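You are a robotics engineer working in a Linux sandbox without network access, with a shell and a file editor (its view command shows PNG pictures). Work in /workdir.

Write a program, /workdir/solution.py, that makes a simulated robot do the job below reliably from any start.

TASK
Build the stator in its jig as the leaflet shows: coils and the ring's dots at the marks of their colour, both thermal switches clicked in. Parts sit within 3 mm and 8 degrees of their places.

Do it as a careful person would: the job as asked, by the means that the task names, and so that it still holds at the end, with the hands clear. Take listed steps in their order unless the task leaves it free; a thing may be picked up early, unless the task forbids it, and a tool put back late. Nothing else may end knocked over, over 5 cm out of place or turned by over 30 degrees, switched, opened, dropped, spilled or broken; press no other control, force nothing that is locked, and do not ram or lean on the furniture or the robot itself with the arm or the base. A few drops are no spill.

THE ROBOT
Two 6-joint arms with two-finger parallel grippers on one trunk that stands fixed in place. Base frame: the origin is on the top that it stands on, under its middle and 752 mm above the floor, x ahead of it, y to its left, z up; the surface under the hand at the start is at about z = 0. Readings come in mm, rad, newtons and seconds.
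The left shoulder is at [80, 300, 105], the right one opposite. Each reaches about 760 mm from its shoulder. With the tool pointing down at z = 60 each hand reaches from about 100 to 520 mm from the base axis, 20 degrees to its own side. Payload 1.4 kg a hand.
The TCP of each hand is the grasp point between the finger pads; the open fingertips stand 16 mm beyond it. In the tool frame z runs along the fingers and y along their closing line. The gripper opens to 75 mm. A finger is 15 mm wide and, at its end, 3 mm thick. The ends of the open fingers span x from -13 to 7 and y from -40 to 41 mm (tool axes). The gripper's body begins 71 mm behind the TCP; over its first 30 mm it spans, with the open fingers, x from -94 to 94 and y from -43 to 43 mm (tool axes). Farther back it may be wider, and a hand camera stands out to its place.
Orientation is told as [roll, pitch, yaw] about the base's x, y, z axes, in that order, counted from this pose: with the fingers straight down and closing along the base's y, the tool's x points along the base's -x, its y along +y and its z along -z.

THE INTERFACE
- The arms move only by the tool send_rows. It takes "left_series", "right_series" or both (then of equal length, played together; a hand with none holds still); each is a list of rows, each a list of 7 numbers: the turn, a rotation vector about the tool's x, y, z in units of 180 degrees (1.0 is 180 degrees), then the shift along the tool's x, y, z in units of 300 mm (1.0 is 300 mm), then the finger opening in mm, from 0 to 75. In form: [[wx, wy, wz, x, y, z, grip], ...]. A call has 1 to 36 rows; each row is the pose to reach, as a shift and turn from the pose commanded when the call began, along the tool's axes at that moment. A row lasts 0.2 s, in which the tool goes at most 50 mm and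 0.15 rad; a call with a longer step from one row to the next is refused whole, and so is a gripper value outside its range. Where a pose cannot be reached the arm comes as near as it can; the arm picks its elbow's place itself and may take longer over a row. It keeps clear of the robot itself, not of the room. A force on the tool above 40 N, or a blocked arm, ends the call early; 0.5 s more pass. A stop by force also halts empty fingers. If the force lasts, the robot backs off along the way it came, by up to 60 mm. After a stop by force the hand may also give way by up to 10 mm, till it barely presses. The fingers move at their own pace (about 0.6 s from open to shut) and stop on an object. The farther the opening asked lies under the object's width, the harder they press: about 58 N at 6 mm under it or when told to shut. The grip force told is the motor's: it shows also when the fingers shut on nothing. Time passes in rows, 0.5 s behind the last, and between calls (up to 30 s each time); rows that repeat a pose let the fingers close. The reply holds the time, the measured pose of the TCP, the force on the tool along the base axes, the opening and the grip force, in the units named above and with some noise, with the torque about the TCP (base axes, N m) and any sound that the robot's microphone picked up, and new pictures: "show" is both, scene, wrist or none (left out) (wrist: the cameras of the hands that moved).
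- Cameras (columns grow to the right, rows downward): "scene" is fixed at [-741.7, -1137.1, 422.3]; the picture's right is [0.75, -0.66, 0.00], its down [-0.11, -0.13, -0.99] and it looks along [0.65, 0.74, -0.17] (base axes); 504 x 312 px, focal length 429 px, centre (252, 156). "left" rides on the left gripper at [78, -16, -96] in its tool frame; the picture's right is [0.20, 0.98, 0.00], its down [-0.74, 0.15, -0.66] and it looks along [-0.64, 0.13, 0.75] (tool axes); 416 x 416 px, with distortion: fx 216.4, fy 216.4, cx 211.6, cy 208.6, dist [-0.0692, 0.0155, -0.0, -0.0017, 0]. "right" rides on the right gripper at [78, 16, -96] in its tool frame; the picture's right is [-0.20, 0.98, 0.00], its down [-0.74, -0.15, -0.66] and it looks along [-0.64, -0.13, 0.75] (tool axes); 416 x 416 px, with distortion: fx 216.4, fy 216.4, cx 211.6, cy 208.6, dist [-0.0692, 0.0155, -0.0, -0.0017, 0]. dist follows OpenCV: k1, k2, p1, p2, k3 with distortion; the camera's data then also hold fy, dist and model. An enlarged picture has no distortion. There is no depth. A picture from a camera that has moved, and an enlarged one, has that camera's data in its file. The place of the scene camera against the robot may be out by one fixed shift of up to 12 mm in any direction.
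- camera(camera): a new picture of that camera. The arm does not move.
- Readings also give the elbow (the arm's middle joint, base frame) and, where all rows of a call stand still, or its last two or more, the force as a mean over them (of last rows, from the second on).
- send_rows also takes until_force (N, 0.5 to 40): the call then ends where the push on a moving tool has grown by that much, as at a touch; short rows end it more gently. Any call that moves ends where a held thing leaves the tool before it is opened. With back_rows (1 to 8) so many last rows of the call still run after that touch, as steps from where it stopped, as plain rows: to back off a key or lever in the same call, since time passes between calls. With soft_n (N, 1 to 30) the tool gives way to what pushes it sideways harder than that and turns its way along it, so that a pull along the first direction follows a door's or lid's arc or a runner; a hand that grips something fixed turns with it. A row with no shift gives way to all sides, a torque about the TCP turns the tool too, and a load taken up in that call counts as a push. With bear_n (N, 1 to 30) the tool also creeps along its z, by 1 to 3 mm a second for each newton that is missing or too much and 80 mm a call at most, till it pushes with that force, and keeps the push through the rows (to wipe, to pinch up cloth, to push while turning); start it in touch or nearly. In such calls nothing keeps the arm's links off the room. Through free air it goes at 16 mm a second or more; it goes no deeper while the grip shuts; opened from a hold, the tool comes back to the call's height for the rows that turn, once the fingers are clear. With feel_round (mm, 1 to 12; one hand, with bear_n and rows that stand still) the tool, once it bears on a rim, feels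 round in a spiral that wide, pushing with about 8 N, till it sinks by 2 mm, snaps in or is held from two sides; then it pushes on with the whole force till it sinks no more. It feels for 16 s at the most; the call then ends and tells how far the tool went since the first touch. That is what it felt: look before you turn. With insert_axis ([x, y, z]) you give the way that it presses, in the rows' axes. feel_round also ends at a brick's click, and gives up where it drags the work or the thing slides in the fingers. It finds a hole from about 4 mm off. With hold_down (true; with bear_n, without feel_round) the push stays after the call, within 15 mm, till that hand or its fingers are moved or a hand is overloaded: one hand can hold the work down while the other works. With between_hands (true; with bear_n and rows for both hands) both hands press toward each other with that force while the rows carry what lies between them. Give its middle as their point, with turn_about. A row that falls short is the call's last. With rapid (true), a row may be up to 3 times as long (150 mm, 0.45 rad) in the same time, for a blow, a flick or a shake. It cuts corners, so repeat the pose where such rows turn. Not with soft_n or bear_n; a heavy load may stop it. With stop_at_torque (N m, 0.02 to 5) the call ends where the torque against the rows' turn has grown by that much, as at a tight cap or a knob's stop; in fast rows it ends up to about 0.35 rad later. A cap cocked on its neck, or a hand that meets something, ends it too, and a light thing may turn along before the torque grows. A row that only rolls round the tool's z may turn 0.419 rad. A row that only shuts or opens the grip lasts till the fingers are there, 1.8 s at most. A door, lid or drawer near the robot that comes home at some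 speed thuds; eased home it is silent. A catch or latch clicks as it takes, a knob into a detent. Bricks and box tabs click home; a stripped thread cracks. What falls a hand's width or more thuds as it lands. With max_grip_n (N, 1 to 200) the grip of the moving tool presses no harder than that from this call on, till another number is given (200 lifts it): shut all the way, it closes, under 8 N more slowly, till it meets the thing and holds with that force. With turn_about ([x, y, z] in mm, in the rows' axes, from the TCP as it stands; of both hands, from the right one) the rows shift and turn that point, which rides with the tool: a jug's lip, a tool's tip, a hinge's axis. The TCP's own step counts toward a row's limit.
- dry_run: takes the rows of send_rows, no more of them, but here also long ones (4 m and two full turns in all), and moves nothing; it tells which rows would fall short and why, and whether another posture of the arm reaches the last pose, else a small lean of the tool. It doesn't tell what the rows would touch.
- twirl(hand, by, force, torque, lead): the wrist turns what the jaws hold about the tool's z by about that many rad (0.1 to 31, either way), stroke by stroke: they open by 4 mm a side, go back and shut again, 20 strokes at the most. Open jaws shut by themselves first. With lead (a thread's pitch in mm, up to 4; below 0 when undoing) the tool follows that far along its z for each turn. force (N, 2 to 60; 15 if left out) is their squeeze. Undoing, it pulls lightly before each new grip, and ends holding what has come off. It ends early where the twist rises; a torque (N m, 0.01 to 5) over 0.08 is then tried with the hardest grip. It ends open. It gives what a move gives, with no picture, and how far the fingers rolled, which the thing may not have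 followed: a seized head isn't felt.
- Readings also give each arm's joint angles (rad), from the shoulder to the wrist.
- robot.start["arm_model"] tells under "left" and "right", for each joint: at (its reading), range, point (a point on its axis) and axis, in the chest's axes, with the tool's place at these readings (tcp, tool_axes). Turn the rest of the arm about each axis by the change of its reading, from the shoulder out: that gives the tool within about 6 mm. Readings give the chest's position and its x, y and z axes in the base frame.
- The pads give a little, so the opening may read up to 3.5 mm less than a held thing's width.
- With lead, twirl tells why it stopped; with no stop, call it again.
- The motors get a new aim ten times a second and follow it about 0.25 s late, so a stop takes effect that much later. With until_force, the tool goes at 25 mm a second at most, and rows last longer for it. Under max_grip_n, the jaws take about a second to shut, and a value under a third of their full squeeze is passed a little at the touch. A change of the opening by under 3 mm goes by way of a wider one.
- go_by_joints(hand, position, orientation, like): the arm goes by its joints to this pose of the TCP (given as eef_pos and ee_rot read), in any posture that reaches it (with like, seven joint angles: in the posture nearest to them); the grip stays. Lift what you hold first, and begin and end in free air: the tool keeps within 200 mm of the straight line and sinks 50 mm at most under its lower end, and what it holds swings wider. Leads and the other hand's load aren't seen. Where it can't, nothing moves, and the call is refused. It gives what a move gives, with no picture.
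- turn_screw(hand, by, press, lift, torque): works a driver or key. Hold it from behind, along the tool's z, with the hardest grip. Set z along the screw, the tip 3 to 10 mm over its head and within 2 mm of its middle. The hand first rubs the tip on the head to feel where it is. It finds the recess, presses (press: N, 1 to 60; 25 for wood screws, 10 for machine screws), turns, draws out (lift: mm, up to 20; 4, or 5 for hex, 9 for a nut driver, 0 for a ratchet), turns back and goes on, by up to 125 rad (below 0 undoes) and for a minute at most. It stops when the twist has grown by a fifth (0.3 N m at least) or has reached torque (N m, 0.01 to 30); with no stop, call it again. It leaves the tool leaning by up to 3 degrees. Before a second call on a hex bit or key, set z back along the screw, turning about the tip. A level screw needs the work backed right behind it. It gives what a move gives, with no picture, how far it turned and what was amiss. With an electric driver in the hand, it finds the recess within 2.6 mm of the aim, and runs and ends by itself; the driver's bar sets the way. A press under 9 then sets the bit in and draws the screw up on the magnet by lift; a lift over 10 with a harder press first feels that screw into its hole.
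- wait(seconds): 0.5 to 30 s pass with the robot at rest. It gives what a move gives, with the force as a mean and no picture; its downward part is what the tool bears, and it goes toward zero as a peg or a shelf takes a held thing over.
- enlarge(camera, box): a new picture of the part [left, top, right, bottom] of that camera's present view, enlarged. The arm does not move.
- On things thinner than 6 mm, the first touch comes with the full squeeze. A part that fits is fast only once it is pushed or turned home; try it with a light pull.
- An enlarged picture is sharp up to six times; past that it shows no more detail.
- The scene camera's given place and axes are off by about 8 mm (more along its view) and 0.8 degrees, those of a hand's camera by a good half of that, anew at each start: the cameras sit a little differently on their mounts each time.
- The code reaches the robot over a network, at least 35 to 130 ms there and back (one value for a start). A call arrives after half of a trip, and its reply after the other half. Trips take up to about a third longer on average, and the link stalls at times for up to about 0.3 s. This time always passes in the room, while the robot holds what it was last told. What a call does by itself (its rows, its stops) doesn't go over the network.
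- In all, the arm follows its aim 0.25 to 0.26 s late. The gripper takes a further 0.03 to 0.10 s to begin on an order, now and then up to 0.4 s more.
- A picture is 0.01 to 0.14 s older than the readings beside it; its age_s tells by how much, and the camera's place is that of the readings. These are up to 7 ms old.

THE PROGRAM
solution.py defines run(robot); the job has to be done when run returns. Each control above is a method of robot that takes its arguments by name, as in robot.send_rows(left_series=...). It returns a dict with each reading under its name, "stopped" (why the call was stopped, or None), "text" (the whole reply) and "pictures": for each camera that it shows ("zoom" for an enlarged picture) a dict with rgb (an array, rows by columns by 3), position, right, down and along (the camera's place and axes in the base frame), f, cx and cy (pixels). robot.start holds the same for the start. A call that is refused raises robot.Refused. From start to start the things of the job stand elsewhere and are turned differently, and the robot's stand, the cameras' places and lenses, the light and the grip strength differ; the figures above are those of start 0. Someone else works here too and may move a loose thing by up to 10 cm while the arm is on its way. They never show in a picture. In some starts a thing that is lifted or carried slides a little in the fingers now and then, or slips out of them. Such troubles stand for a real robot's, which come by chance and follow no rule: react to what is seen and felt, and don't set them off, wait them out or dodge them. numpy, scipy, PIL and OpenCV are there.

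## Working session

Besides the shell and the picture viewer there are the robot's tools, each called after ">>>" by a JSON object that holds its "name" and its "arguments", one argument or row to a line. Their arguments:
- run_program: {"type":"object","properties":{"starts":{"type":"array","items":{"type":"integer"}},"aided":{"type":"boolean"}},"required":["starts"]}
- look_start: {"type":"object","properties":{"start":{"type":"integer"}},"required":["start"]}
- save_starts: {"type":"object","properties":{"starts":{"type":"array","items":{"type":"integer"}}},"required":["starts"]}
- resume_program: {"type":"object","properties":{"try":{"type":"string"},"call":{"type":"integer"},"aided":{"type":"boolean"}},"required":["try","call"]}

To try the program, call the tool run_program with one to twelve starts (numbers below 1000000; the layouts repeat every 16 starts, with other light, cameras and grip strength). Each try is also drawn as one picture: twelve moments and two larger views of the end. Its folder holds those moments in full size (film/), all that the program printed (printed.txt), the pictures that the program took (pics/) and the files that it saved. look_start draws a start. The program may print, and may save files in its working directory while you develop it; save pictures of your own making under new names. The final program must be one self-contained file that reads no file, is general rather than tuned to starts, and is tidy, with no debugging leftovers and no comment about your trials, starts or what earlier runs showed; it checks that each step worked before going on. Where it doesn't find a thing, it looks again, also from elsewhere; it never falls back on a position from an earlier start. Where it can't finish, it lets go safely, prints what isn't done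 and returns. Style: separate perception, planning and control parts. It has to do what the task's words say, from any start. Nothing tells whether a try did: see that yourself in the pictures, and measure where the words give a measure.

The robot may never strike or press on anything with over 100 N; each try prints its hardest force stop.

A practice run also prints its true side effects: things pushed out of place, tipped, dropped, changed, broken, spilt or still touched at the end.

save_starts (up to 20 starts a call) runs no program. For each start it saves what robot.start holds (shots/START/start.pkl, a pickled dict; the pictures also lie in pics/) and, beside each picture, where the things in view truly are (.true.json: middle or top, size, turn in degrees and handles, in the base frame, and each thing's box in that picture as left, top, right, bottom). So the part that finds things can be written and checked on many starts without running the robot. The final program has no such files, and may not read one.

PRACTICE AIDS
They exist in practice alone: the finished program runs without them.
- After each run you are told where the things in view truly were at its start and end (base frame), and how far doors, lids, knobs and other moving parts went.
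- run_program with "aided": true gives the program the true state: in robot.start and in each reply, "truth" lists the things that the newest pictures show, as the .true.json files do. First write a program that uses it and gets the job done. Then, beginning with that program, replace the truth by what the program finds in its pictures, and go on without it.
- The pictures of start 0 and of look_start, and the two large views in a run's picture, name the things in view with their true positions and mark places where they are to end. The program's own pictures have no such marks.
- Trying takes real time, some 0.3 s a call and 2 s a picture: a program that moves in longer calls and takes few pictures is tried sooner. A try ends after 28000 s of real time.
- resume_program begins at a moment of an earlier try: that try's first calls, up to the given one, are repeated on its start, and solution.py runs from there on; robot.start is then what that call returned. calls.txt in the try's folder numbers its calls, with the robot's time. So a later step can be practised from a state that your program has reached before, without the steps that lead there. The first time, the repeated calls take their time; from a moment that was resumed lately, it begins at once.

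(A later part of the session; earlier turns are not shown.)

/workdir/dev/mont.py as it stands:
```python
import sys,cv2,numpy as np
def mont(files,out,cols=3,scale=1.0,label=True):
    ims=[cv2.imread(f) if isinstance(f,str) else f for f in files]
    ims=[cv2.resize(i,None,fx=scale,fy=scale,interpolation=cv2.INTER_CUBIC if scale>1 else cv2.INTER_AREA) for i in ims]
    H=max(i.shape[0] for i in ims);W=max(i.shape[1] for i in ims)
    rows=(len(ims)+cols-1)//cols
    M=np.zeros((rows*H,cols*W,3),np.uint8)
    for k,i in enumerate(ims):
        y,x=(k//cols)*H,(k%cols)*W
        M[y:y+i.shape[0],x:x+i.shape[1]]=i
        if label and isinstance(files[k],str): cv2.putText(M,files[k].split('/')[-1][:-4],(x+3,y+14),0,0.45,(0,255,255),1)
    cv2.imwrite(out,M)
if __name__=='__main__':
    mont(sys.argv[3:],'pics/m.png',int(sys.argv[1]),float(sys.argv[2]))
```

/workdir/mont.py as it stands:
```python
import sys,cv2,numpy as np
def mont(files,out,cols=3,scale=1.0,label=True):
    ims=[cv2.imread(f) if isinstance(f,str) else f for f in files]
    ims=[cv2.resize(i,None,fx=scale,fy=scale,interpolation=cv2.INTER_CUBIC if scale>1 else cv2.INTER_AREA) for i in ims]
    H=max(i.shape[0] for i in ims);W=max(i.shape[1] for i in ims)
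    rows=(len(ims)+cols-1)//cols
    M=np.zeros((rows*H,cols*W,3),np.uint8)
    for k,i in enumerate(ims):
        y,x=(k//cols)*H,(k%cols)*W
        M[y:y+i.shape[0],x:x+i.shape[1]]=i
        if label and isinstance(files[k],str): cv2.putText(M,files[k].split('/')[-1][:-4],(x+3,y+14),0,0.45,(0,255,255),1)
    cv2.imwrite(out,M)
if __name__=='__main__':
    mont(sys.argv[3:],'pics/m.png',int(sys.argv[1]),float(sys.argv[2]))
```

```bash
cd /workdir; cut -c1-120 runs/029_start0/out.txt | grep -v -e world -e guide
```

```text
== yellow left 3.37 235
 inspect 0.82 [-0.57  0.79  0.33 -0.15  0.14 -0.63]
 inspect 0.81 [ 0.25  0.22 -0.07  0.08 -0.02 -0.09]
 inspect 0.8 [-0.46 -0.39  0.32 -0.01  0.01  0.01]
 at grip [ 0.34 -2.78 -0.54  0.33  0.3   0.3 ]
 hold 0.81 [ 0.14 -0.01 -0.83  1.81  0.06 -0.02] width 17.5
  offset True [ 0.4  -0.72 67.52] [ 0.98  3.84 -1.23] [0.7, -0.4, -1.4] 
 hold 0.72 [-0.15  0.01 -0.64  1.83  1.29 -0.11] width 17.5
# 247 above yellow 6 177
  offset True [-3.39 -1.14 31.09] [-1.85  0.02 -0.05] [0.5, -0.4, -0.8] 
  offset False [-3.85 -1.75 26.17] [-1.95  0.18  0.23] [0.8, -0.3, -1.1] 
  offset True [-3.51 -0.97 26.08] [-1.97  0.14  0.86] [0.8, -0.3, -1.1] 
  offset False [ 1.62 -2.56 20.77] [-2.17 -1.34  0.86] [0.2, -0.6, -0.5] 
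  offset False [ 1.62 -2.56 20.77] [-2.17 -1.34  0.86] [0.2, -0.6, -0.5] 
  offset False [ 0.56 -0.1   6.44] [ 0.02 -0.06 -0.1 ] [-0.8, 0.3, -0.6] 
  offset False [-1.96 -0.39 -0.18] [-0.17  0.29 -0.07] [-1.1, 1.7, 2.8] 
 seated 0.78 [-0.96 -0.57  0.55 -0.8  -0.18 -0.32]
# 260 done yellow 7 200
== blue left 0.99 260
 inspect 0.77 [-0.87  0.54  2.65 -0.15  0.44 -0.31]
 inspect 0.74 [-0.41 -0.05  0.45  0.02 -0.26 -0.09]
 inspect 0.81 [ 1.1   0.16 -0.4   0.11 -0.62  0.07]
 at grip [ 0.87  1.36 -0.1  -0.25 -0.5   0.2 ]
 hold 0.85 [ 0.53 -0.14 -0.74 -1.34 -1.68 -0.15] width 11.3
  offset True [-0.09 -1.01 67.76] [ 1.78  0.2  -0.07] [-1.0, 0.8, -2.1] 
 hold 0.69 [ 0.33 -0.16 -0.62 -1.2  -1.18 -0.34] width 11.3
# 273 above blue 10 226
  offset True [-2.08  2.08 36.87] [-1.34  0.09 -0.23] [0.1, 0.2, 0.9] 
  offset False [-0.32  1.78 36.09] [-1.1   0.21 -0.43] [0.2, 1.3, 5.5] 
  offset True [-2.28  2.25 36.75] [-1.08  0.17 -0.11] [0.2, 1.3, 5.5] 
  offset False [-2.49  0.02 36.78] [-1.22  0.13  0.27] [1.1, -0.6, 3.3] 
  offset False [-1.85  0.06 36.48] [-1.22  0.14 -0.02] [1.1, -0.6, 4.7] 
  offset False [-1.87 -0.24 36.44] [-1.34  0.13  0.15] [1.0, 0.7, 3.0] 
  offset False [-1.79 -0.72 36.48] [-1.51  0.13  0.31] [0.7, 0.1, 3.4] 
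  offset False [-1.79 -1.13 36.66] [-1.4   0.01  0.3 ] [1.1, 0.6, 3.8] 
  offset False [-1.52 -1.39 36.62] [-1.51  0.02  0.31] [1.1, -0.7, 4.2] 
  offset False [-1.23 -3.01 36.61] [-1.85  0.02  0.4 ] [2.7, -1.6, 3.9] 
  offset False [-1.12 -4.   36.74] [-1.91 -0.09  0.38] [3.0, -0.9, 4.8] 
  offset False [ 0.07 -6.67 37.14] [-2.66 -0.46  0.27] [1.5, -1.4, 4.7] 
  offset False [ 0.07 -6.67 37.14] [-2.66 -0.46  0.27] [1.5, -1.4, 4.7] 
  offset False [-3.15  2.29 35.98] [1.57 0.95 0.16] [0.3, 0.3, 2.5] 
  offset True [-4.11  3.07 36.09] [1.49 0.91 0.4 ] [0.3, 0.3, 2.5] 
  offset False [-3.74  1.19 35.52] [1.32 0.8  0.55] [1.4, 2.0, 3.6] 
  offset False [-3.33  0.68 35.46] [1.15 0.8  0.42] [0.8, 0.9, 2.6] 
  offset False [-3.2   0.13 35.76] [1.15 0.8  0.42] [0.4, 0.7, 4.2] 
  offset False [-3.2  -0.32 35.72] [1.03 0.8  0.58] [-0.1, 2.5, 1.8] 
  offset False [-3.13 -0.7  35.78] [0.92 0.8  0.58] [1.1, -0.2, 3.1] 
  offset False [-2.65 -1.17 35.59] [0.92 0.74 0.58] [1.5, 0.0, 3.0] 
  offset False [-2.13 -2.47 35.79] [0.52 0.64 0.45] [1.8, 0.3, 4.4] 
  offset False [-1.87 -2.84 35.79] [0.52 0.64 0.45] [2.2, -1.3, 5.0] 
  offset False [-1.32 -3.89 35.72] [0.51 0.53 0.43] [2.3, -0.8, 3.5] 
  offset False [ 0.36 -6.18 35.84] [-0.07  0.14  0.43] [1.1, 2.2, 3.6] 
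  offset False [ 0.36 -6.18 35.84] [-0.07  0.14  0.43] [1.1, 2.2, 3.6] 
  offset False [-1.8   1.32 36.01] [1.4  0.91 0.12] [0.0, 0.5, 3.0] 
  offset False [-1.8   1.32 36.01] [1.4  0.91 0.12] [0.0, 0.5, 3.0] 
  offset True [ 0.09  1.1  67.04] [ 1.72  0.08 -0.01] [0.5, 0.6, -1.5] 
 hold 0.72 [ 0.28 -0.15 -0.59 -1.06 -1.13 -0.39] width 11.3
# 302 above blue 11 276
  offset True [-2.56  1.53 35.82] [ 2.22  0.31 -0.23] [0.5, -0.5, -0.2] 
  offset False [-1.5   0.99 34.89] [ 2.51  0.37 -0.33] [0.1, -0.6, 5.5] 
  offset True [-2.76  2.17 35.57] [2.5  0.22 0.36] [0.1, -0.6, 5.5] 
  offset False [-2.57  0.97 35.52] [2.56 0.11 0.53] [1.0, -0.5, 3.8] 
  offset False [-2.65  0.06 35.34] [ 2.33 -0.05  0.55] [1.0, 1.2, 3.2] 
  offset False [-1.61 -0.49 35.5 ] [ 2.16 -0.05  0.55] [0.7, 1.6, 1.9] 
  offset False [-1.88 -0.63 35.41] [ 2.16 -0.05  0.55] [1.0, -0.2, 4.7] 
  offset False [-1.44 -1.12 35.42] [ 2.04 -0.16  0.68] [0.8, 0.4, 4.2] 
  offset False [-1.63 -1.44 35.52] [ 2.04 -0.17  0.8 ] [2.5, -0.5, 4.5] 
  offset False [-1.47 -2.14 35.59] [ 1.87 -0.16  0.8 ] [1.9, 1.3, 2.8] 
  offset False [-0.62 -2.93 35.42] [ 1.81 -0.28  0.87] [3.2, -0.5, 4.6] 
  offset False [-0.51 -3.77 35.61] [ 1.53 -0.39  0.86] [2.1, -0.9, 3.4] 
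  offset False [ 0.05 -4.78 35.52] [ 1.47 -0.44  0.86] [2.6, -0.7, 4.1] 
  offset False [ 0.05 -4.78 35.52] [ 1.47 -0.44  0.86] [2.6, -0.7, 4.1] 
  offset False [-5.6   1.65 35.12] [1.35 1.16 0.23] [0.1, 0.9, 2.7] 
  offset True [-5.55  2.74 35.17] [ 1.31  0.9  -0.32] [0.1, 0.9, 2.7] 
  offset False [-4.55  2.34 34.98] [ 1.38  0.96 -0.37] [1.2, 0.1, 4.8] 
  offset False [-4.25  1.5  35.  ] [ 1.26  0.85 -0.34] [2.0, -0.4, 3.9] 
  offset False [-4.33  0.92 34.86] [ 1.03  0.86 -0.32] [0.3, 1.6, 2.5] 
  offset False [-4.18  0.29 35.  ] [ 1.03  0.74 -0.27] [0.4, 0.7, 4.5] 
  offset False [-3.83  0.12 35.03] [1.03 0.62 0.07] [2.6, 0.5, 4.2] 
  offset False [-3.77 -0.27 34.87] [1.08 0.51 0.04] [2.2, 0.5, 4.0] 
  offset False [-3.41 -0.68 34.77] [1.08 0.5  0.11] [2.2, 1.6, 3.3] 
  offset False [-2.46 -1.5  35.13] [0.74 0.45 0.13] [2.7, 0.6, 5.4] 
  offset False [-2.1  -1.86 35.19] [ 0.61  0.24 -0.11] [1.8, 1.4, 4.3] 
  offset False [-1.82 -2.15 35.43] [0.61 0.12 0.01] [3.2, 0.7, 3.5] 
  offset False [-1.82 -2.15 35.43] [0.61 0.12 0.01] [3.2, 0.7, 3.5] 
  offset False [-4.79  1.75 34.74] [1.41 1.32 0.16] [0.7, 1.8, 2.5] 
  offset False [-4.79  1.75 34.74] [1.41 1.32 0.16] [0.7, 1.8, 2.5] 
  offset True [-0.25 -0.25 69.27] [ 1.76  0.27 -0.02] [-1.5, 1.1, -2.2] 
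 hold 0.73 [ 0.25 -0.15 -0.59 -0.97 -0.97 -0.43] width 11.3
# 332 above blue 13 327
  offset True [-3.56  0.41 36.47] [-1.66  0.05  0.13] [-1.3, 0.6, -1.5] 
  offset False [-3.35  0.02 35.87] [-1.53  0.18  0.18] [0.9, -0.3, 5.9] 
  offset True [-3.74  0.73 36.37] [-1.57  0.13  0.22] [0.9, -0.3, 5.9] 
  offset False [-2.09 -0.79 36.31] [-1.74  0.07  0.17] [0.4, 0.8, 1.8] 
  offset False [-1.19 -0.08 36.52] [-1.67  0.08  0.04] [0.7, -0.4, 4.1] 
  offset False [-1.24 -0.54 36.52] [-1.78 -0.04  0.12] [0.4, 0.9, 3.5] 
  offset False [-0.9  -0.26 36.48] [-1.66 -0.17  0.36] [1.5, -0.7, 3.7] 
  offset False [-0.44 -1.13 36.3 ] [-1.83 -0.12  0.49] [1.4, 0.7, 3.6] 
  offset False [-0.04 -1.56 36.3 ] [-1.95 -0.22  0.37] [0.6, 2.8, 2.4] 
  offset False [ 0.15 -1.33 36.36] [-1.9  -0.33  0.36] [2.0, 0.9, 4.0] 
  offset False [ 0.33 -1.6  36.3 ] [-2.07 -0.33  0.37] [0.0, 2.3, 2.9] 
  offset False [ 2.97 -1.39 35.49] [-1.97 -0.91  0.44] [1.8, 1.3, 2.8] 
  offset False [ 5.86 -1.05 35.35] [-1.88 -1.65  0.38] [2.6, 0.7, 4.2] 
  offset False [ 5.86 -1.05 35.35] [-1.88 -1.65  0.38] [2.6, 0.7, 4.2] 
  offset False [-0.74  2.58 35.64] [ 1.36  0.93 -0.11] [-1.8, 3.6, 2.4] 
  offset True [-3.98  3.1  35.64] [1.4 0.6 0.4] [-1.8, 3.6, 2.4] 
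  offset False [-3.21  0.94 35.31] [1.1  0.56 0.49] [-0.2, -0.1, 2.1] 
  offset False [-3.43  0.61 35.31] [1.1  0.56 0.53] [0.1, 0.3, 2.7] 
  offset False [-4.13  0.19 35.3 ] [1.04 0.57 0.54] [-0.6, -0.4, 2.6] 
  offset False [-3.53 -0.01 35.19] [1.04 0.56 0.7 ] [1.0, 0.2, 2.5] 
  offset False [-3.43 -0.41 35.31] [0.81 0.56 0.71] [0.6, 1.8, 2.6] 
  offset False [-3.21 -0.81 35.3 ] [0.69 0.45 0.84] [1.6, 1.6, 2.9] 
  offset False [-2.88 -1.49 35.1 ] [0.7  0.45 0.71] [3.0, -0.6, 3.6] 
  offset False [  2.25 -11.21  32.29] [-1.22 -0.81  0.68] [1.8, 1.8, 0.6] 
  offset False [  2.25 -11.21  32.29] [-1.22 -0.81  0.68] [1.8, 1.8, 0.6] 
  offset False [-0.78 -4.42 32.3 ] [0.2  0.3  0.31] [-0.2, 0.1, 3.3] 
  offset False [-0.78 -4.42 32.3 ] [0.2  0.3  0.31] [-0.2, 0.1, 3.3] 
  offset True [ 0.96  2.32 68.29] [ 1.95  0.33 -0.02] [0.5, 0.4, -1.8] 
 hold 0.77 [ 0.15 -0.11 -0.43 -0.69 -1.01 -0.4 ] width 11.3
# 360 above blue 14 373
  offset True [-0.9   2.8  35.62] [ 2.11 -0.03 -0.04] [-0.2, -0.7, -0.7] 
  offset False [ 0.31  2.16 34.88] [ 2.28  0.15 -0.18] [0.0, -0.9, 4.3] 
  offset True [-1.07  2.69 35.48] [ 2.33  0.09 -0.07] [0.0, -0.9, 4.3] 
  offset False [-1.16  0.65 35.31] [2.02 0.19 0.38] [1.2, 1.3, 2.0] 
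  offset False [-1.2   0.15 35.24] [1.91 0.09 0.28] [-0.2, 0.8, 1.0] 
  offset False [ 0.79 -0.23 35.18] [1.73 0.08 0.17] [0.2, -0.7, 1.8] 
  offset False [-0.06 -0.64 35.16] [1.62 0.14 0.33] [1.8, -0.3, 3.3] 
  offset False [-2.34 -3.14 35.44] [1.11 0.11 0.49] [2.6, -1.6, 2.5] 
  offset False [  1.45 -12.69  32.48] [-0.68 -0.7   0.35] [1.0, -0.5, 1.6] 
  offset False [  1.45 -12.69  32.48] [-0.68 -0.7   0.35] [1.0, -0.5, 1.6] 
  offset False [-0.77 -3.46 32.2 ] [0.39 0.45 0.34] [1.4, -0.4, 5.2] 
  offset True [-0.91 -2.84 32.28] [0.31 0.07 0.33] [1.4, -0.4, 5.2] 
  offset False [ 1.79 -3.18 32.1 ] [0.15 0.03 0.22] [-0.2, -0.4, 3.7] 
  offset False [ 2.06 -3.06 32.04] [ 0.2  -0.08  0.25] [-0.7, 1.1, 2.8] 
  offset False [ 0.93 -3.08 32.06] [ 0.32 -0.09  0.49] [-1.8, 2.9, 2.0] 
  offset False [ 1.28 -2.78 32.18] [ 0.2  -0.19  0.39] [-0.1, 1.4, 4.4] 
  offset False [ 1.34 -2.54 32.18] [ 0.2  -0.19  0.41] [-0.6, 1.5, 2.5] 
  offset False [ 1.3  -2.43 32.19] [ 0.2  -0.26  0.6 ] [-0.5, 3.0, 2.2] 
  offset False [ 1.36 -2.03 31.92] [ 0.43 -0.27  0.66] [-1.4, 2.9, 3.1] 
  offset False [ 1.52 -1.74 32.07] [ 0.54 -0.39  0.72] [-1.1, 4.4, 1.0] 
  offset False [ 1.44 -1.47 31.97] [ 0.54 -0.39  0.72] [-1.5, 4.3, 2.4] 
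  offset False [ 1.48 -1.28 31.92] [ 0.59 -0.5   0.71] [1.0, 3.5, 3.5] 
  offset False [ 1.48 -1.28 31.92] [ 0.59 -0.5   0.71] [1.0, 3.5, 3.5] 
  offset False [-0.32 -2.67 24.27] [-0.24  0.35 -0.05] [-0.2, 1.2, -0.1] 
  offset False [-0.32 -2.67 24.27] [-0.24  0.35 -0.05] [-0.2, 1.2, -0.1] 
  offset True [ 1.19  0.16 69.87] [-0.15 -0.25  0.28] [0.2, 0.5, -1.8] 
 hold 0.74 [ 0.47 -0.12 -0.93  0.09 -1.46 -0.4 ] width 11.3
# 386 above blue 15 415
  offset True [-1.62 -0.12 35.6 ] [-2.15 -0.14  0.35] [-1.4, 1.8, -2.3] 
  offset False [-1.05 -1.76 28.12] [-2.72 -0.01  0.24] [-0.7, 0.0, -0.8] 
  offset True [-2.32 -1.84 28.62] [-2.72  0.    0.61] [-0.7, 0.0, -0.8] 
  offset False [ 0.46 -2.84 24.45] [-3.28 -0.05  0.39] [0.4, -0.2, 2.1] 
  offset False [ 0.46 -2.84 24.45] [-3.28 -0.05  0.39] [0.4, -0.2, 2.1] 
  offset False [-1.19 -3.02 24.02] [0.29 0.88 0.18] [-1.5, 2.1, 3.9] 
  offset True [-2.47 -2.99 24.47] [0.26 0.8  0.33] [-1.5, 2.1, 3.9] 
  offset False [-0.1  -3.67 24.63] [-0.    0.73  0.13] [-1.1, 1.2, 2.4] 
  offset False [-0.67 -3.66 24.61] [0.11 0.61 0.31] [0.6, 0.4, 3.7] 
  offset False [-0.56 -3.59 24.6 ] [0.11 0.6  0.45] [0.4, 1.5, 2.9] 
  offset False [-0.57 -3.58 24.5 ] [0.11 0.6  0.48] [-2.1, 3.5, 1.8] 
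  offset False [-0.39 -3.68 24.35] [-0.12  0.49  0.5 ] [0.8, 0.8, 3.2] 
  offset False [-0.32 -3.63 24.39] [-0.01  0.49  0.49] [2.1, 1.3, 5.0] 
  offset False [-0.23 -3.55 24.41] [-0.01  0.43  0.49] [-0.8, 2.9, 2.3] 
  offset False [-0.01 -3.47 24.34] [-0.01  0.32  0.6 ] [-0.4, 1.7, 5.4] 
  offset False [ 0.23 -3.41 24.38] [0.1  0.32 0.48] [0.5, 1.9, 4.1] 
  offset False [ 0.46 -3.37 24.41] [0.1  0.21 0.48] [1.2, 2.6, 4.6] 
  offset False [ 0.46 -3.37 24.41] [0.1  0.21 0.48] [1.2, 2.6, 4.6] 
  offset False [-1.38 -3.9  24.24] [0.12 0.91 0.05] [-0.2, -0.3, 5.2] 
  offset False [-1.38 -3.9  24.24] [0.12 0.91 0.05] [-0.2, -0.3, 5.2] 
  offset True [ 0.79  2.59 70.29] [ 0.17 -0.44 -0.15] [-0.9, 0.8, -2.2] 
 hold 0.77 [ 0.09 -0.05 -0.37  0.27 -0.91 -0.29] width 11.3
# 407 above blue 16 452
  offset True [-1.49  3.78 35.12] [ 2.36 -0.21  0.63] [-0.2, -0.3, -0.6] 
  offset False [-0.07  3.12 34.5 ] [ 2.68 -0.    0.06] [-0.5, 1.4, 3.1] 
  offset True [-1.82  3.86 34.72] [ 2.72 -0.16  0.33] [-0.5, 1.4, 3.1] 
  offset False [-1.91  2.04 34.68] [ 2.32 -0.18  0.51] [-0.3, 2.2, 0.6] 
  offset False [-1.48  1.61 34.55] [ 2.2  -0.19  0.64] [0.2, 0.0, 2.6] 
  offset False [-0.71  1.16 34.58] [ 2.14 -0.3   0.61] [0.4, -0.2, 2.9] 
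  offset False [-0.58  0.62 34.42] [ 1.92 -0.24  0.59] [-0.4, -0.4, 2.5] 
  offset False [-1.31 -0.04 34.42] [ 2.03 -0.2   0.98] [1.2, -0.5, 3.2] 
  offset False [  4.15 -12.95  31.68] [-0.67 -1.09  0.41] [-0.1, 0.1, 1.0] 
  offset False [  4.15 -12.95  31.68] [-0.67 -1.09  0.41] [-0.1, 0.1, 1.0] 
  offset False [  3.4  -10.26  30.  ] [-1.14 -0.11 -0.52] [-1.5, 0.8, 3.1] 
  offset True [  2.   -10.55  30.16] [-1.08 -0.15 -0.71] [-1.5, 0.8, 3.1] 
  offset False [  2.82 -11.31  30.02] [-1.19 -0.13 -0.95] [-1.0, 2.4, 1.0] 
  offset False [  1.73 -11.33  29.86] [-1.2  -0.24 -0.7 ] [-2.1, 3.0, 1.0] 
  offset False [  3.26 -11.07  29.84] [-1.31 -0.23 -1.07] [-1.3, 1.9, 1.9] 
  offset False [  3.53 -10.84  29.6 ] [-1.31 -0.12 -1.01] [-1.8, 3.6, 0.3] 
  offset False [  4.28 -10.51  29.71] [-1.2  -0.12 -1.15] [0.0, 2.4, 2.1] 
  offset False [  4.5  -10.38  29.51] [-1.2  -0.12 -1.16] [-2.0, 3.5, 2.3] 
  offset False [  4.02 -10.37  29.53] [-1.32 -0.23 -1.02] [-0.5, 2.9, 1.3] 
  offset False [  4.13 -10.11  29.44] [-1.2  -0.24 -1.08] [-2.3, 3.9, 0.7] 
  offset False [  2.49 -10.18  29.09] [-1.2  -0.35 -0.81] [-2.5, 3.6, 1.6] 
  offset False [ 2.8  -9.89 28.98] [-1.2  -0.35 -0.84] [-2.5, 4.4, 1.3] 
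  offset False [ 2.8  -9.89 28.98] [-1.2  -0.35 -0.84] [-2.5, 4.4, 1.3] 
  offset False [  2.16 -10.76  28.12] [-1.19  0.14 -0.76] [-1.3, 0.6, 2.3] 
  offset False [  2.16 -10.76  28.12] [-1.19  0.14 -0.76] [-1.3, 0.6, 2.3] 
```

```bash
cd /workdir && ls runs/029_start0/pics | grep png | tr '\n' ' ' | cut -c1-900; P=runs/029_start0/pics; python3 dev/mont.py 4 1 $(ls $P/*zoom.png | awk -F/ '{n=$NF+0; if (n>=245 && n<=304) print}' | head -20 | awk 'NR==1||NR==3||NR==5||NR==6||NR==11||NR==13||NR==14||NR==15')
```

```text
277_zoom.png 279_zoom.png 282_zoom.png 284_zoom.png 287_zoom.png 289_zoom.png 290_zoom.png 293_zoom.png 295_zoom.png 303_zoom.png 304_zoom.png 306_zoom.png 309_zoom.png 311_zoom.png 314_zoom.png 317_zoom.png 318_zoom.png 321_zoom.png 323_zoom.png 334_zoom.png 348_zoom.png 349_zoom.png 351_zoom.png 354_zoom.png 366_zoom.png 380_zoom.png 381_zoom.png 383_zoom.png 385_zoom.png 398_zoom.png 410_zoom.png 411_zoom.png 413_zoom.png 415_zoom.png 423_zoom.png 437_zoom.png 438_zoom.png 440_zoom.png 442_zoom.png 446_zoom.png 459_zoom.png 460_zoom.png 462_zoom.png 464_zoom.png 473_zoom.png 
```

View /workdir/pics/m.png

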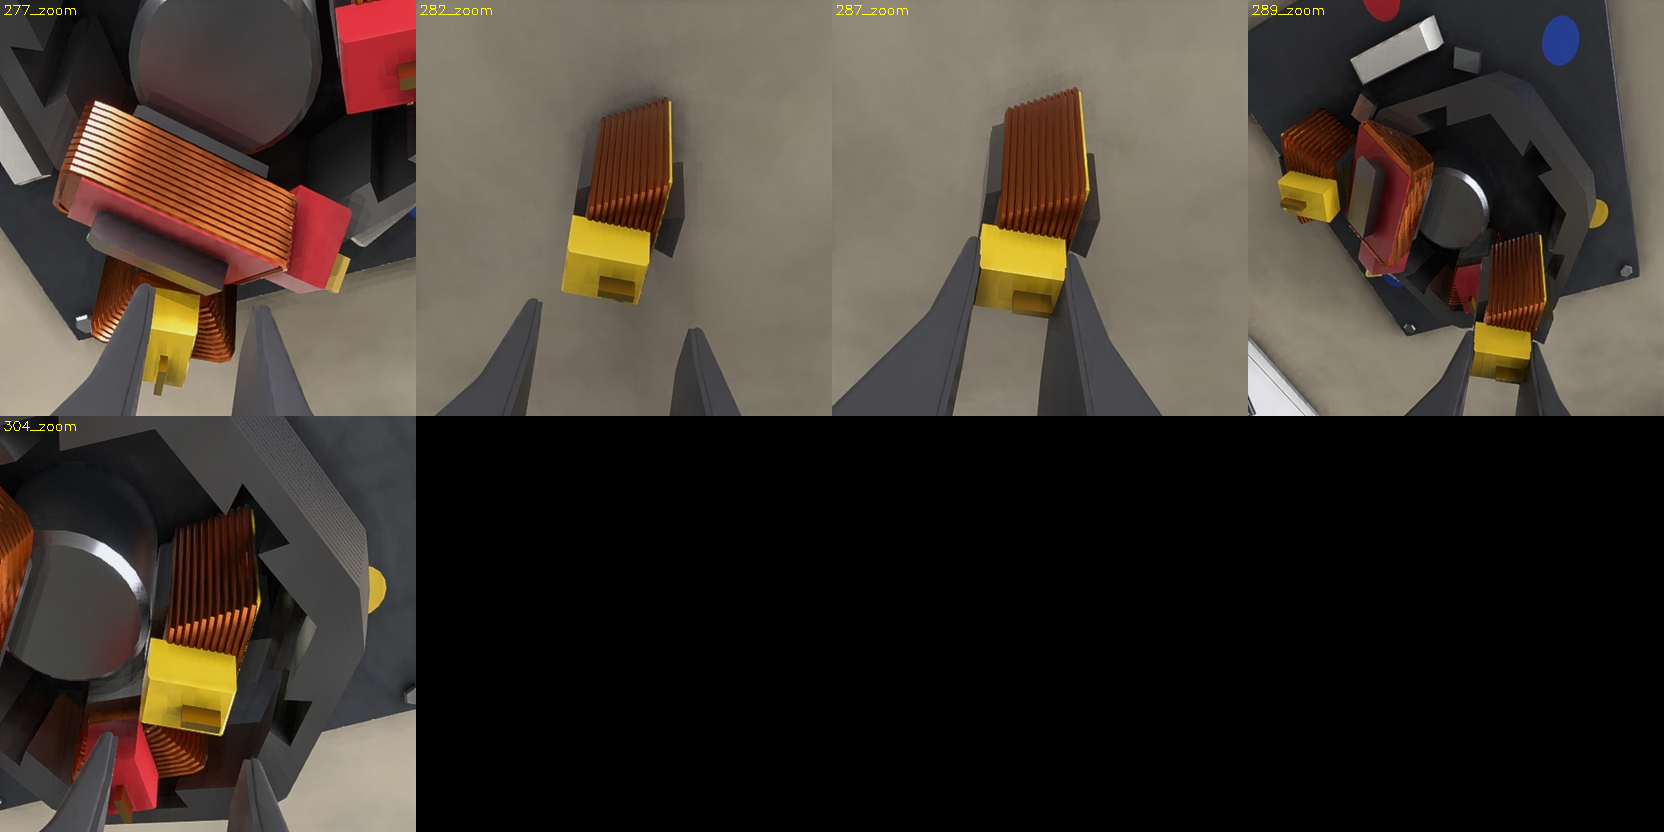

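```bash
cd /workdir && for r in 027 028 029; do echo $r; wc -l runs/${r}_start0/calls.txt; head -2 runs/${r}_start0/calls.txt; tail -1 runs/${r}_start0/calls.txt; ls runs/${r}_start0/pics | grep png | head -4 | tr '\n' ' '; echo; done; sed -n '133,138p;173,177p;205,208p;233,238p' runs/028_start0/calls.txt | tr '\n' ';'; echo;  sed -n '133,138p;173,177p;205,208p;233,238p' runs/029_start0/calls.txt | tr '\n' ';'
```

```text
027
300 runs/027_start0/calls.txt
1 0.8 s go_by_joints
2 1.7 s go_by_joints
300 577.2 s send_rows
127_zoom.png 130_zoom.png 132_zoom.png 136_zoom.png 
028
247 runs/028_start0/calls.txt
1 0.8 s go_by_joints
2 1.7 s go_by_joints
247 475.4 s enlarge
163_zoom.png 166_zoom.png 168_zoom.png 171_zoom.png 
029
431 runs/029_start0/calls.txt
1 0.8 s go_by_joints
2 1.7 s go_by_joints
431 882.3 s send_rows
277_zoom.png 279_zoom.png 282_zoom.png 284_zoom.png 
133 207.6 s send_rows;134 207.7 s enlarge;135 207.9 s enlarge;136 213.5 s send_rows;137 213.8 s enlarge;138 220.2 s send_rows;173 304.9 s send_rows;174 305.1 s enlarge;175 305.3 s enlarge;176 308.5 s send_rows;177 308.7 s enlarge;205 383.4 s send_rows;206 383.6 s enlarge;207 383.8 s enlarge;208 387.5 s send_rows;233 446.2 s send_rows;234 446.4 s enlarge;235 446.7 s enlarge;236 450.2 s send_rows;237 450.3 s enlarge;238 455.5 s send_rows;
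133 207.6 s send_rows;134 207.7 s enlarge;135 207.9 s enlarge;136 213.5 s send_rows;137 213.6 s enlarge;138 220.0 s send_rows;173 304.4 s send_rows;174 304.6 s enlarge;175 304.8 s enlarge;176 308.1 s send_rows;177 308.2 s enlarge;205 382.7 s send_rows;206 382.8 s enlarge;207 383.0 s enlarge;208 386.7 s send_rows;233 444.9 s send_rows;234 445.0 s enlarge;235 445.3 s enlarge;236 448.9 s send_rows;237 449.0 s enlarge;238 455.1 s send_rows;
```

```bash
cd /workdir && ls && wc -l src/*.py dev/*.py && cat mk.sh && cat src/a_geometry.py src/b_shapes.py
```

```text
__pycache__
dev
mk.sh
mont.py
pics
runs
shots
solution.py
src
start0
    92 src/a_geometry.py
   201 src/b_shapes.py
   141 src/c_arm.py
   418 src/d_perception.py
   264 src/e_planning.py
   148 src/f_control.py
   296 src/g_job.py
    21 dev/arm0.py
    40 dev/base.py
    12 dev/c0.py
    21 dev/cam.py
     9 dev/do.py
    58 dev/dots.py
    23 dev/e1.py
    24 dev/e2.py
    42 dev/e3.py
    23 dev/e4.py
    25 dev/e5.py
    11 dev/e6.py
    11 dev/ed.py
    75 dev/eng.py
    37 dev/ffit.py
    42 dev/fitkin.py
    31 dev/fitkin2.py
    47 dev/fitkin3.py
    31 dev/k.py
    34 dev/kin.py
     1 dev/lib.py
    43 dev/models.py
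    14 dev/mont.py
    17 dev/paints.py
    41 dev/pf2.py
    37 dev/pfit.py
    40 dev/rec.py
     8 dev/show.py
    21 dev/sl.py
    17 dev/t.py
    42 dev/tail0.py
    13 dev/x1.py
    11 dev/x2.py
    40 dev/x3.py
    22 dev/x4.py
    20 dev/x5.py
    28 dev/x6.py
     4 dev/x7.py
  2596 total
#!/bin/sh
cd /workdir; cat src/[a-h]_*.py dev/rec.py dev/tail0.py "$@" > solution.py; python3 -m py_compile solution.py
"""Builds the stator in its jig: yoke, six coils, six wedges, link ring, two thermal switches.

Lengths are in mm, angles in rad, poses are 4 x 4 matrices. The world frame lies close to the
robot's base frame, with the bench top at z = 0. The file has these parts: geometry, shapes,
arm model, perception, planning, control, and the job itself.
"""
import functools
import itertools

import cv2
import numpy as np
from scipy.spatial import ConvexHull
from scipy.spatial.transform import Rotation

# ======================================================================================
# Geometry
# ======================================================================================

X, Y, Z = np.eye(3)
DEG = np.pi / 180
DOWN = np.diag([-1.0, 1.0, -1.0])  # the tool's axes with the fingers straight down


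def unit(v):
    return v / (np.linalg.norm(v, axis=-1, keepdims=True) + 1e-12)


def skew(a):
    return np.array([[0, -a[2], a[1]], [a[2], 0, -a[0]], [-a[1], a[0], 0]])


def spin(axis, angle):
    k = skew(axis)
    return np.eye(3) + np.sin(angle) * k + (1 - np.cos(angle)) * k @ k


def frame(rotation=np.eye(3), position=(0, 0, 0)):
    pose = np.eye(4)
    pose[:3, :3], pose[:3, 3] = rotation, position
    return pose


def shift(x=0.0, y=0.0, z=0.0):
    return frame(position=(x, y, z))


def turn(axis, angle, about=np.zeros(3)):
    rotation = spin(axis, angle)
    return frame(rotation, about - rotation @ about)


def inverse(pose):
    return frame(pose[:3, :3].T, -pose[:3, :3].T @ pose[:3, 3])


def apply(pose, points):
    return np.asarray(points) @ pose[:3, :3].T + pose[:3, 3]


def from_twist(twist):
    """Pose from a shift and a rotation vector."""
    return frame(Rotation.from_rotvec(twist[3:]).as_matrix(), twist[:3])


def to_twist(pose):
    return np.r_[pose[:3, 3], Rotation.from_matrix(pose[:3, :3]).as_rotvec()]


def lever(pose, point):
    """Maps a small twist in the axes of a pose to the shift of a point and a turn, in world axes."""
    rotation = pose[:3, :3]
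    return np.block([[rotation, -skew(point - pose[:3, 3]) @ rotation], [np.zeros((3, 3)), rotation]])


def heading(pose):
    return np.arctan2(pose[1, 0], pose[0, 0])


def apart(a, b):
    """Distance of two points seen from above."""
    return np.hypot(a[0] - b[0], a[1] - b[1])


def angle_between(a, b):
    return np.arccos(np.clip((np.sum(a[:3, :3] * b[:3, :3]) - 1) / 2, -1, 1))


def certainty(*spreads):
    """Information matrix of independent errors."""
    return np.diag(1 / np.square(np.array(spreads, float)))


# ======================================================================================
# Shapes: every thing is a set of painted convex solids
# ======================================================================================

PAINTS = {  # usual colour, and how far its tint strays (see tint)
    'bench': ((146, 132, 108), (.025, .025, .25)), 'plate': ((48, 48, 48), (.04, .04, .25)),
    'red': ((161, 41, 43), (.2, .08, .25)), 'yellow': ((194, 157, 36), (.05, .22, .22)),
    'blue': ((40, 66, 145), (.14, .12, .25)), 'white': ((190, 184, 168), (.03, .035, .3)),
    'steel': ((72, 71, 66), (.04, .04, .45)), 'iron': ((64, 61, 57), (.05, .05, .4)),
    'copper': ((94, 41, 13), (.15, .2, .3)), 'brass': ((110, 85, 35), (.2, .3, .4)),
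    'green': ((58, 119, 94), (.15, .06, .35)), 'black': ((42, 43, 43), (.06, .06, .4)),
    'orange': ((185, 88, 40), (.08, .1, .2)), 'tin': ((101, 91, 74), (.04, .04, .25)),
    'finger': ((66, 66, 68), (.04, .04, .3))}
PAINT_NAMES = list(PAINTS)
ALBEDO, STRAY = np.array(list(PAINTS.values()), np.float32).transpose(1, 0, 2)
CREASED = np.isin(PAINT_NAMES, ('red', 'yellow', 'blue', 'white', 'iron', 'black', 'orange'))  # their folds show
COLOURS = ('red', 'yellow', 'blue')
PLATE_TOP = 8.0
MARK_RADIUS = 72.0
FINGERTIP = 14.0  # from the TCP to the end of the fingers


class Body:
    """Solids given as (corners, paint, spacing of the edge samples or 0 for none)."""

    def __init__(self, solids):
        self.corners = np.vstack([corners for corners, _, _ in solids])
        self.centre = (self.corners.min(0) + self.corners.max(0)) / 2
        self.radius = np.linalg.norm(self.corners - self.centre, axis=1).max()
        self.solids, samples, outline = [], [], [self.corners]
        for corners, paint, spacing in solids:
            planes = ConvexHull(corners).equations
            planes = planes[np.unique(planes.round(5) + 0.0, axis=0, return_index=True)[1]]
            middle = corners.mean(0)
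            self.solids.append((planes, PAINT_NAMES.index(paint), middle,
                                np.linalg.norm(corners - middle, axis=1).max()))
            if spacing:
                samples += self._edge_samples(corners, planes, spacing)
            outline += [sample[0] for sample in self._edge_samples(corners, planes, 2 * spacing or self.radius / 12)]
        self.outline = np.unique(np.vstack(outline).round(), axis=0, return_index=True)[1]
        self.outline = np.vstack(outline)[self.outline]
        samples = np.array(samples).reshape(-1, 4, 3)
        self.points, self.tangents, self.faces = samples[:, 0], samples[:, 1], samples[:, 2:]

    @staticmethod
    def _edge_samples(corners, planes, spacing):
        on = abs(corners @ planes[:, :3].T + planes[:, 3]) < 2e-3
        is_decal = np.ptp(corners[:, 2]) < 0.2
        samples = []
        for i, j in zip(*np.nonzero(np.triu(on.astype(int) @ on.T == 2, 1))):
            edge = corners[j] - corners[i]
            length = np.linalg.norm(edge)
            if length < 0.8 or is_decal and corners[i, 2] < corners[:, 2].max():
                continue
            count = max(1, round(length / spacing))
            samples += [[corners[i] + edge * (k + 0.5) / count, edge / length, *planes[on[i] & on[j], :3]]
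                        for k in range(count)]
        return samples

    def clearance(self, points, limit):
        """Lower bound of the distance from the points to the body, at most the limit."""
        points = points[np.linalg.norm(points - self.centre, axis=1) < self.radius + limit]
        if not len(points):
            return limit
        return min(limit, *((points @ planes[:, :3].T + planes[:, 3]).max(1).min() for planes, *_ in self.solids))


def prism(outline, bottom, top):
    return np.array([[x, y, z] for z in (bottom, top) for x, y in outline], float)


def box(x0, x1, y0, y1, z0, z1):
    return prism([(x0, y0), (x1, y0), (x1, y1), (x0, y1)], z0, z1)


def taper(x0, half0, x1, half1, z0, z1):
    return prism([(x0, -half0), (x1, -half1), (x1, half1), (x0, half0)], z0, z1)


def circle(radius, count, x=0.0):
    angles = np.arange(count) * 2 * np.pi / count
    return np.c_[x + radius * np.cos(angles), radius * np.sin(angles)]


def turned(corners, degrees):
    return corners @ spin(Z, degrees * DEG).T


@functools.cache
def jig_body(marks):
    """Origin on the plate's top; mark k lies at k * 60 degrees."""
    solids = [(box(-81.1, 81.1, -81.1, 81.1, -PLATE_TOP, 0), 'plate', 0),
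              (np.vstack([prism(circle(18.5, 24), 0, 33), prism(circle(16.5, 24), 33, 35)[24:]]), 'steel', 0)]
    for k, colour in enumerate(marks):
        solids += [(turned(prism(circle(7.5, 20, MARK_RADIUS), 0, 0.05), 60 * k), colour, 3),
                   (turned(box(44.7, 50.9, -5, 5, 0, 9), 60 * k + 30), 'iron', 0)]
    block = np.vstack([box(51.5, 60, -17, 17, 0, 17.5), box(53.5, 58, -15, 15, 17.5, 19.5)[4:]])
    return Body(solids + [(turned(block, angle), 'white', 0) for angle in (60, 180, 300)])


def yoke_body():
    """A hexagonal ring with a dovetail slot in the middle of each side."""
    slope, corner = np.tan(30 * DEG), (55 * np.cos(30 * DEG), 27.5)
    back = [(46, -46 * slope), (corner[0], -corner[1]), (51, -21.7), (51, 21.7), corner, (46, 46 * slope)]
    cheeks = [[(40, s * 4.6), (46, s * 6.75), (46, s * 46 * slope), (40, s * 40 * slope)] for s in (1, -1)]
    return Body([(turned(prism(outline, 0, 28), 60 * k), 'iron', 3) for k in range(6) for outline in [back] + cheeks])


def coil_body(colour):
    """Origin under the tab, x toward the dovetail."""
    winding = np.vstack([taper(-5.95, 9.27, 10.4, 18.22, 3.1, 42.9), taper(-5.95, 6.17, 10.4, 15.12, 0, 46)])
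    return Body([(winding, 'copper', 2), (box(11, 11.2, -17.37, 17.37, 4, 42.2), colour, 4),
                 (taper(11.2, 3.9, 17.4, 6.23, 9.4, 37.1), 'iron', 1.5),
                 (taper(-8.97, 7.6, -5.95, 9.27, 9.4, 37.1), 'iron', 2),
                 (box(-8.96, 8.96, -5.96, 5.96, 44.8, 57.7), colour, 1), (box(-1, 6.95, -0.9, 0.9, 57.7, 63), 'brass', 1.5)])


@functools.cache
def ring_body(marks):
    outer, inner = circle(41, 24), circle(15, 24)
    solids = [(prism([inner[k], outer[k], outer[k - 1], inner[k - 1]], 11, 16), 'green', 5) for k in range(24)]
    solids += [(turned(taper(13.5, 7.8, 37.5, 21.6, 6, 11), 60 * k + 30), 'green', 0) for k in range(6)]
    solids += [(turned(prism(circle(5.23, 16, 33), 16, 16.05), 60 * k), c, 2) for k, c in enumerate(marks)]
    walls = [box(20.6, 23.63, -11.4, 11.4, 16, 24), box(32.37, 35.4, -11.4, 11.4, 16, 24),
             box(23.63, 32.37, 8.38, 11.4, 16, 24), box(23.63, 32.37, -11.4, -8.38, 16, 24)]
    return Body(solids + [(turned(wall, angle), 'black', 2) for angle in (90, 270) for wall in walls])


def finger_body(side):
    levels = [(FINGERTIP, -4.6, 6.75, -0.15, 2.86), (-11.8, -28, 6.9, 0.65, 7.15), (-55, -64.5, 6.6, 3.1, 25.25)]
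    rings = [[(x, side * y, z) for x in (x0, x1) for y in (y0, y1)] for z, x0, x1, y0, y1 in levels]
    return Body([(np.array(a + b), 'finger', spacing) for a, b, spacing in zip(rings, rings[1:], (1.5, 3))])


YOKE = yoke_body()
COILS = {colour: coil_body(colour) for colour in COLOURS}
WEDGE = Body([(box(-12.1, 12.1, -2.45, 2.45, 0, 58), 'white', 1.5)])
SWITCH = Body([(box(-7.9, 7.9, -3.95, 3.95, 0, 12.5), 'tin', 1), (box(-7.9, 7.9, -3.95, 3.95, 12.5, 23.7), 'orange', 1)])
RACK = Body([(box(-19.9, 19.9, -125, 125, 0, 3.3), 'plate', 5), (box(-18.7, 18.7, -105, 105, 3.3, 18.6), 'plate', 5)])
RACK_SLOTS = [shift(0, 36 * k - 90, 4) for k in range(6)]
FINGERS = {side: finger_body(side) for side in (1, -1)}
PALM = Body([(box(-80, 7, -62, 62, -101, -55), 'finger', 0)])
WRIST = Body([(box(-90, 94, -45, 45, -125, -71), 'finger', 0), (box(-90, 5, -45, 45, -250, -125), 'finger', 0)])
MAST = Body([(prism(circle(45, 12), 0, 700), 'steel', 0)])


def hand_scene(tool, opening):
    """The hand as (body, pose) pairs, fingers first."""
    return [(body, tool @ shift(y=side * opening / 2)) for side, body in FINGERS.items()] + [(PALM, tool)]


def hand_bulk(tool, opening):
    return hand_scene(tool, opening) + [(WRIST, tool)]


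def gap(movers, others, limit):
    """Least distance between two lists of (body, pose) pairs, at most the limit."""
    for (a, pose_a), (b, pose_b) in itertools.product(movers, others):
        between = inverse(pose_b) @ pose_a
        if np.linalg.norm(apply(between, a.centre) - b.centre) < a.radius + b.radius + limit:
            limit = b.clearance(apply(between, a.outline), limit)
            limit = a.clearance(apply(inverse(between), b.outline), limit)
    return limit


def lowest(scene):
    return min(apply(pose, body.corners)[:, 2].min() for body, pose in scene)


def highest(scene):
    return max(apply(pose, body.corners)[:, 2].max() for body, pose in scene)


def cast(scene, origin, rays):
    """Casts unit rays into a scene of (body, pose) pairs over the bench: range, paint, normal, index."""
    reach, paints = np.full(len(rays), 1e4), np.zeros(len(rays), int)
    normals, owners = np.tile(Z, (len(rays), 1)), np.full(len(rays), -1)

    def toward(directions, centre, radius):
        gap = centre @ centre - radius ** 2
        return directions @ centre > np.sqrt(gap) if gap > 0 else np.ones(len(directions), bool)

    for index, (body, pose) in enumerate(scene):
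        start, local = (origin - pose[:3, 3]) @ pose[:3, :3], rays @ pose[:3, :3]
        near = np.nonzero(toward(local, body.centre - start, body.radius))[0]
        local = local[near]
        for planes, paint, middle, radius in body.solids if len(near) else ():
            aimed = toward(local, middle - start, radius)
            if not aimed.any():
                continue
            slopes = local[aimed] @ planes[:, :3].T + 1e-12
            ranges = -(planes[:, :3] @ start + planes[:, 3]) / slopes
            entries = np.where(slopes < 0, ranges, -1e9)
            entry, chosen = entries.max(1), near[aimed]
            hit = (entry < np.where(slopes > 0, ranges, 1e9).min(1)) & (entry > 0) & (entry < reach[chosen])
            chosen = chosen[hit]
            reach[chosen], paints[chosen], owners[chosen] = entry[hit], paint, index
            normals[chosen] = planes[entries[hit].argmax(1), :3] @ pose[:3, :3].T
    return reach, paints, normals, owners
```

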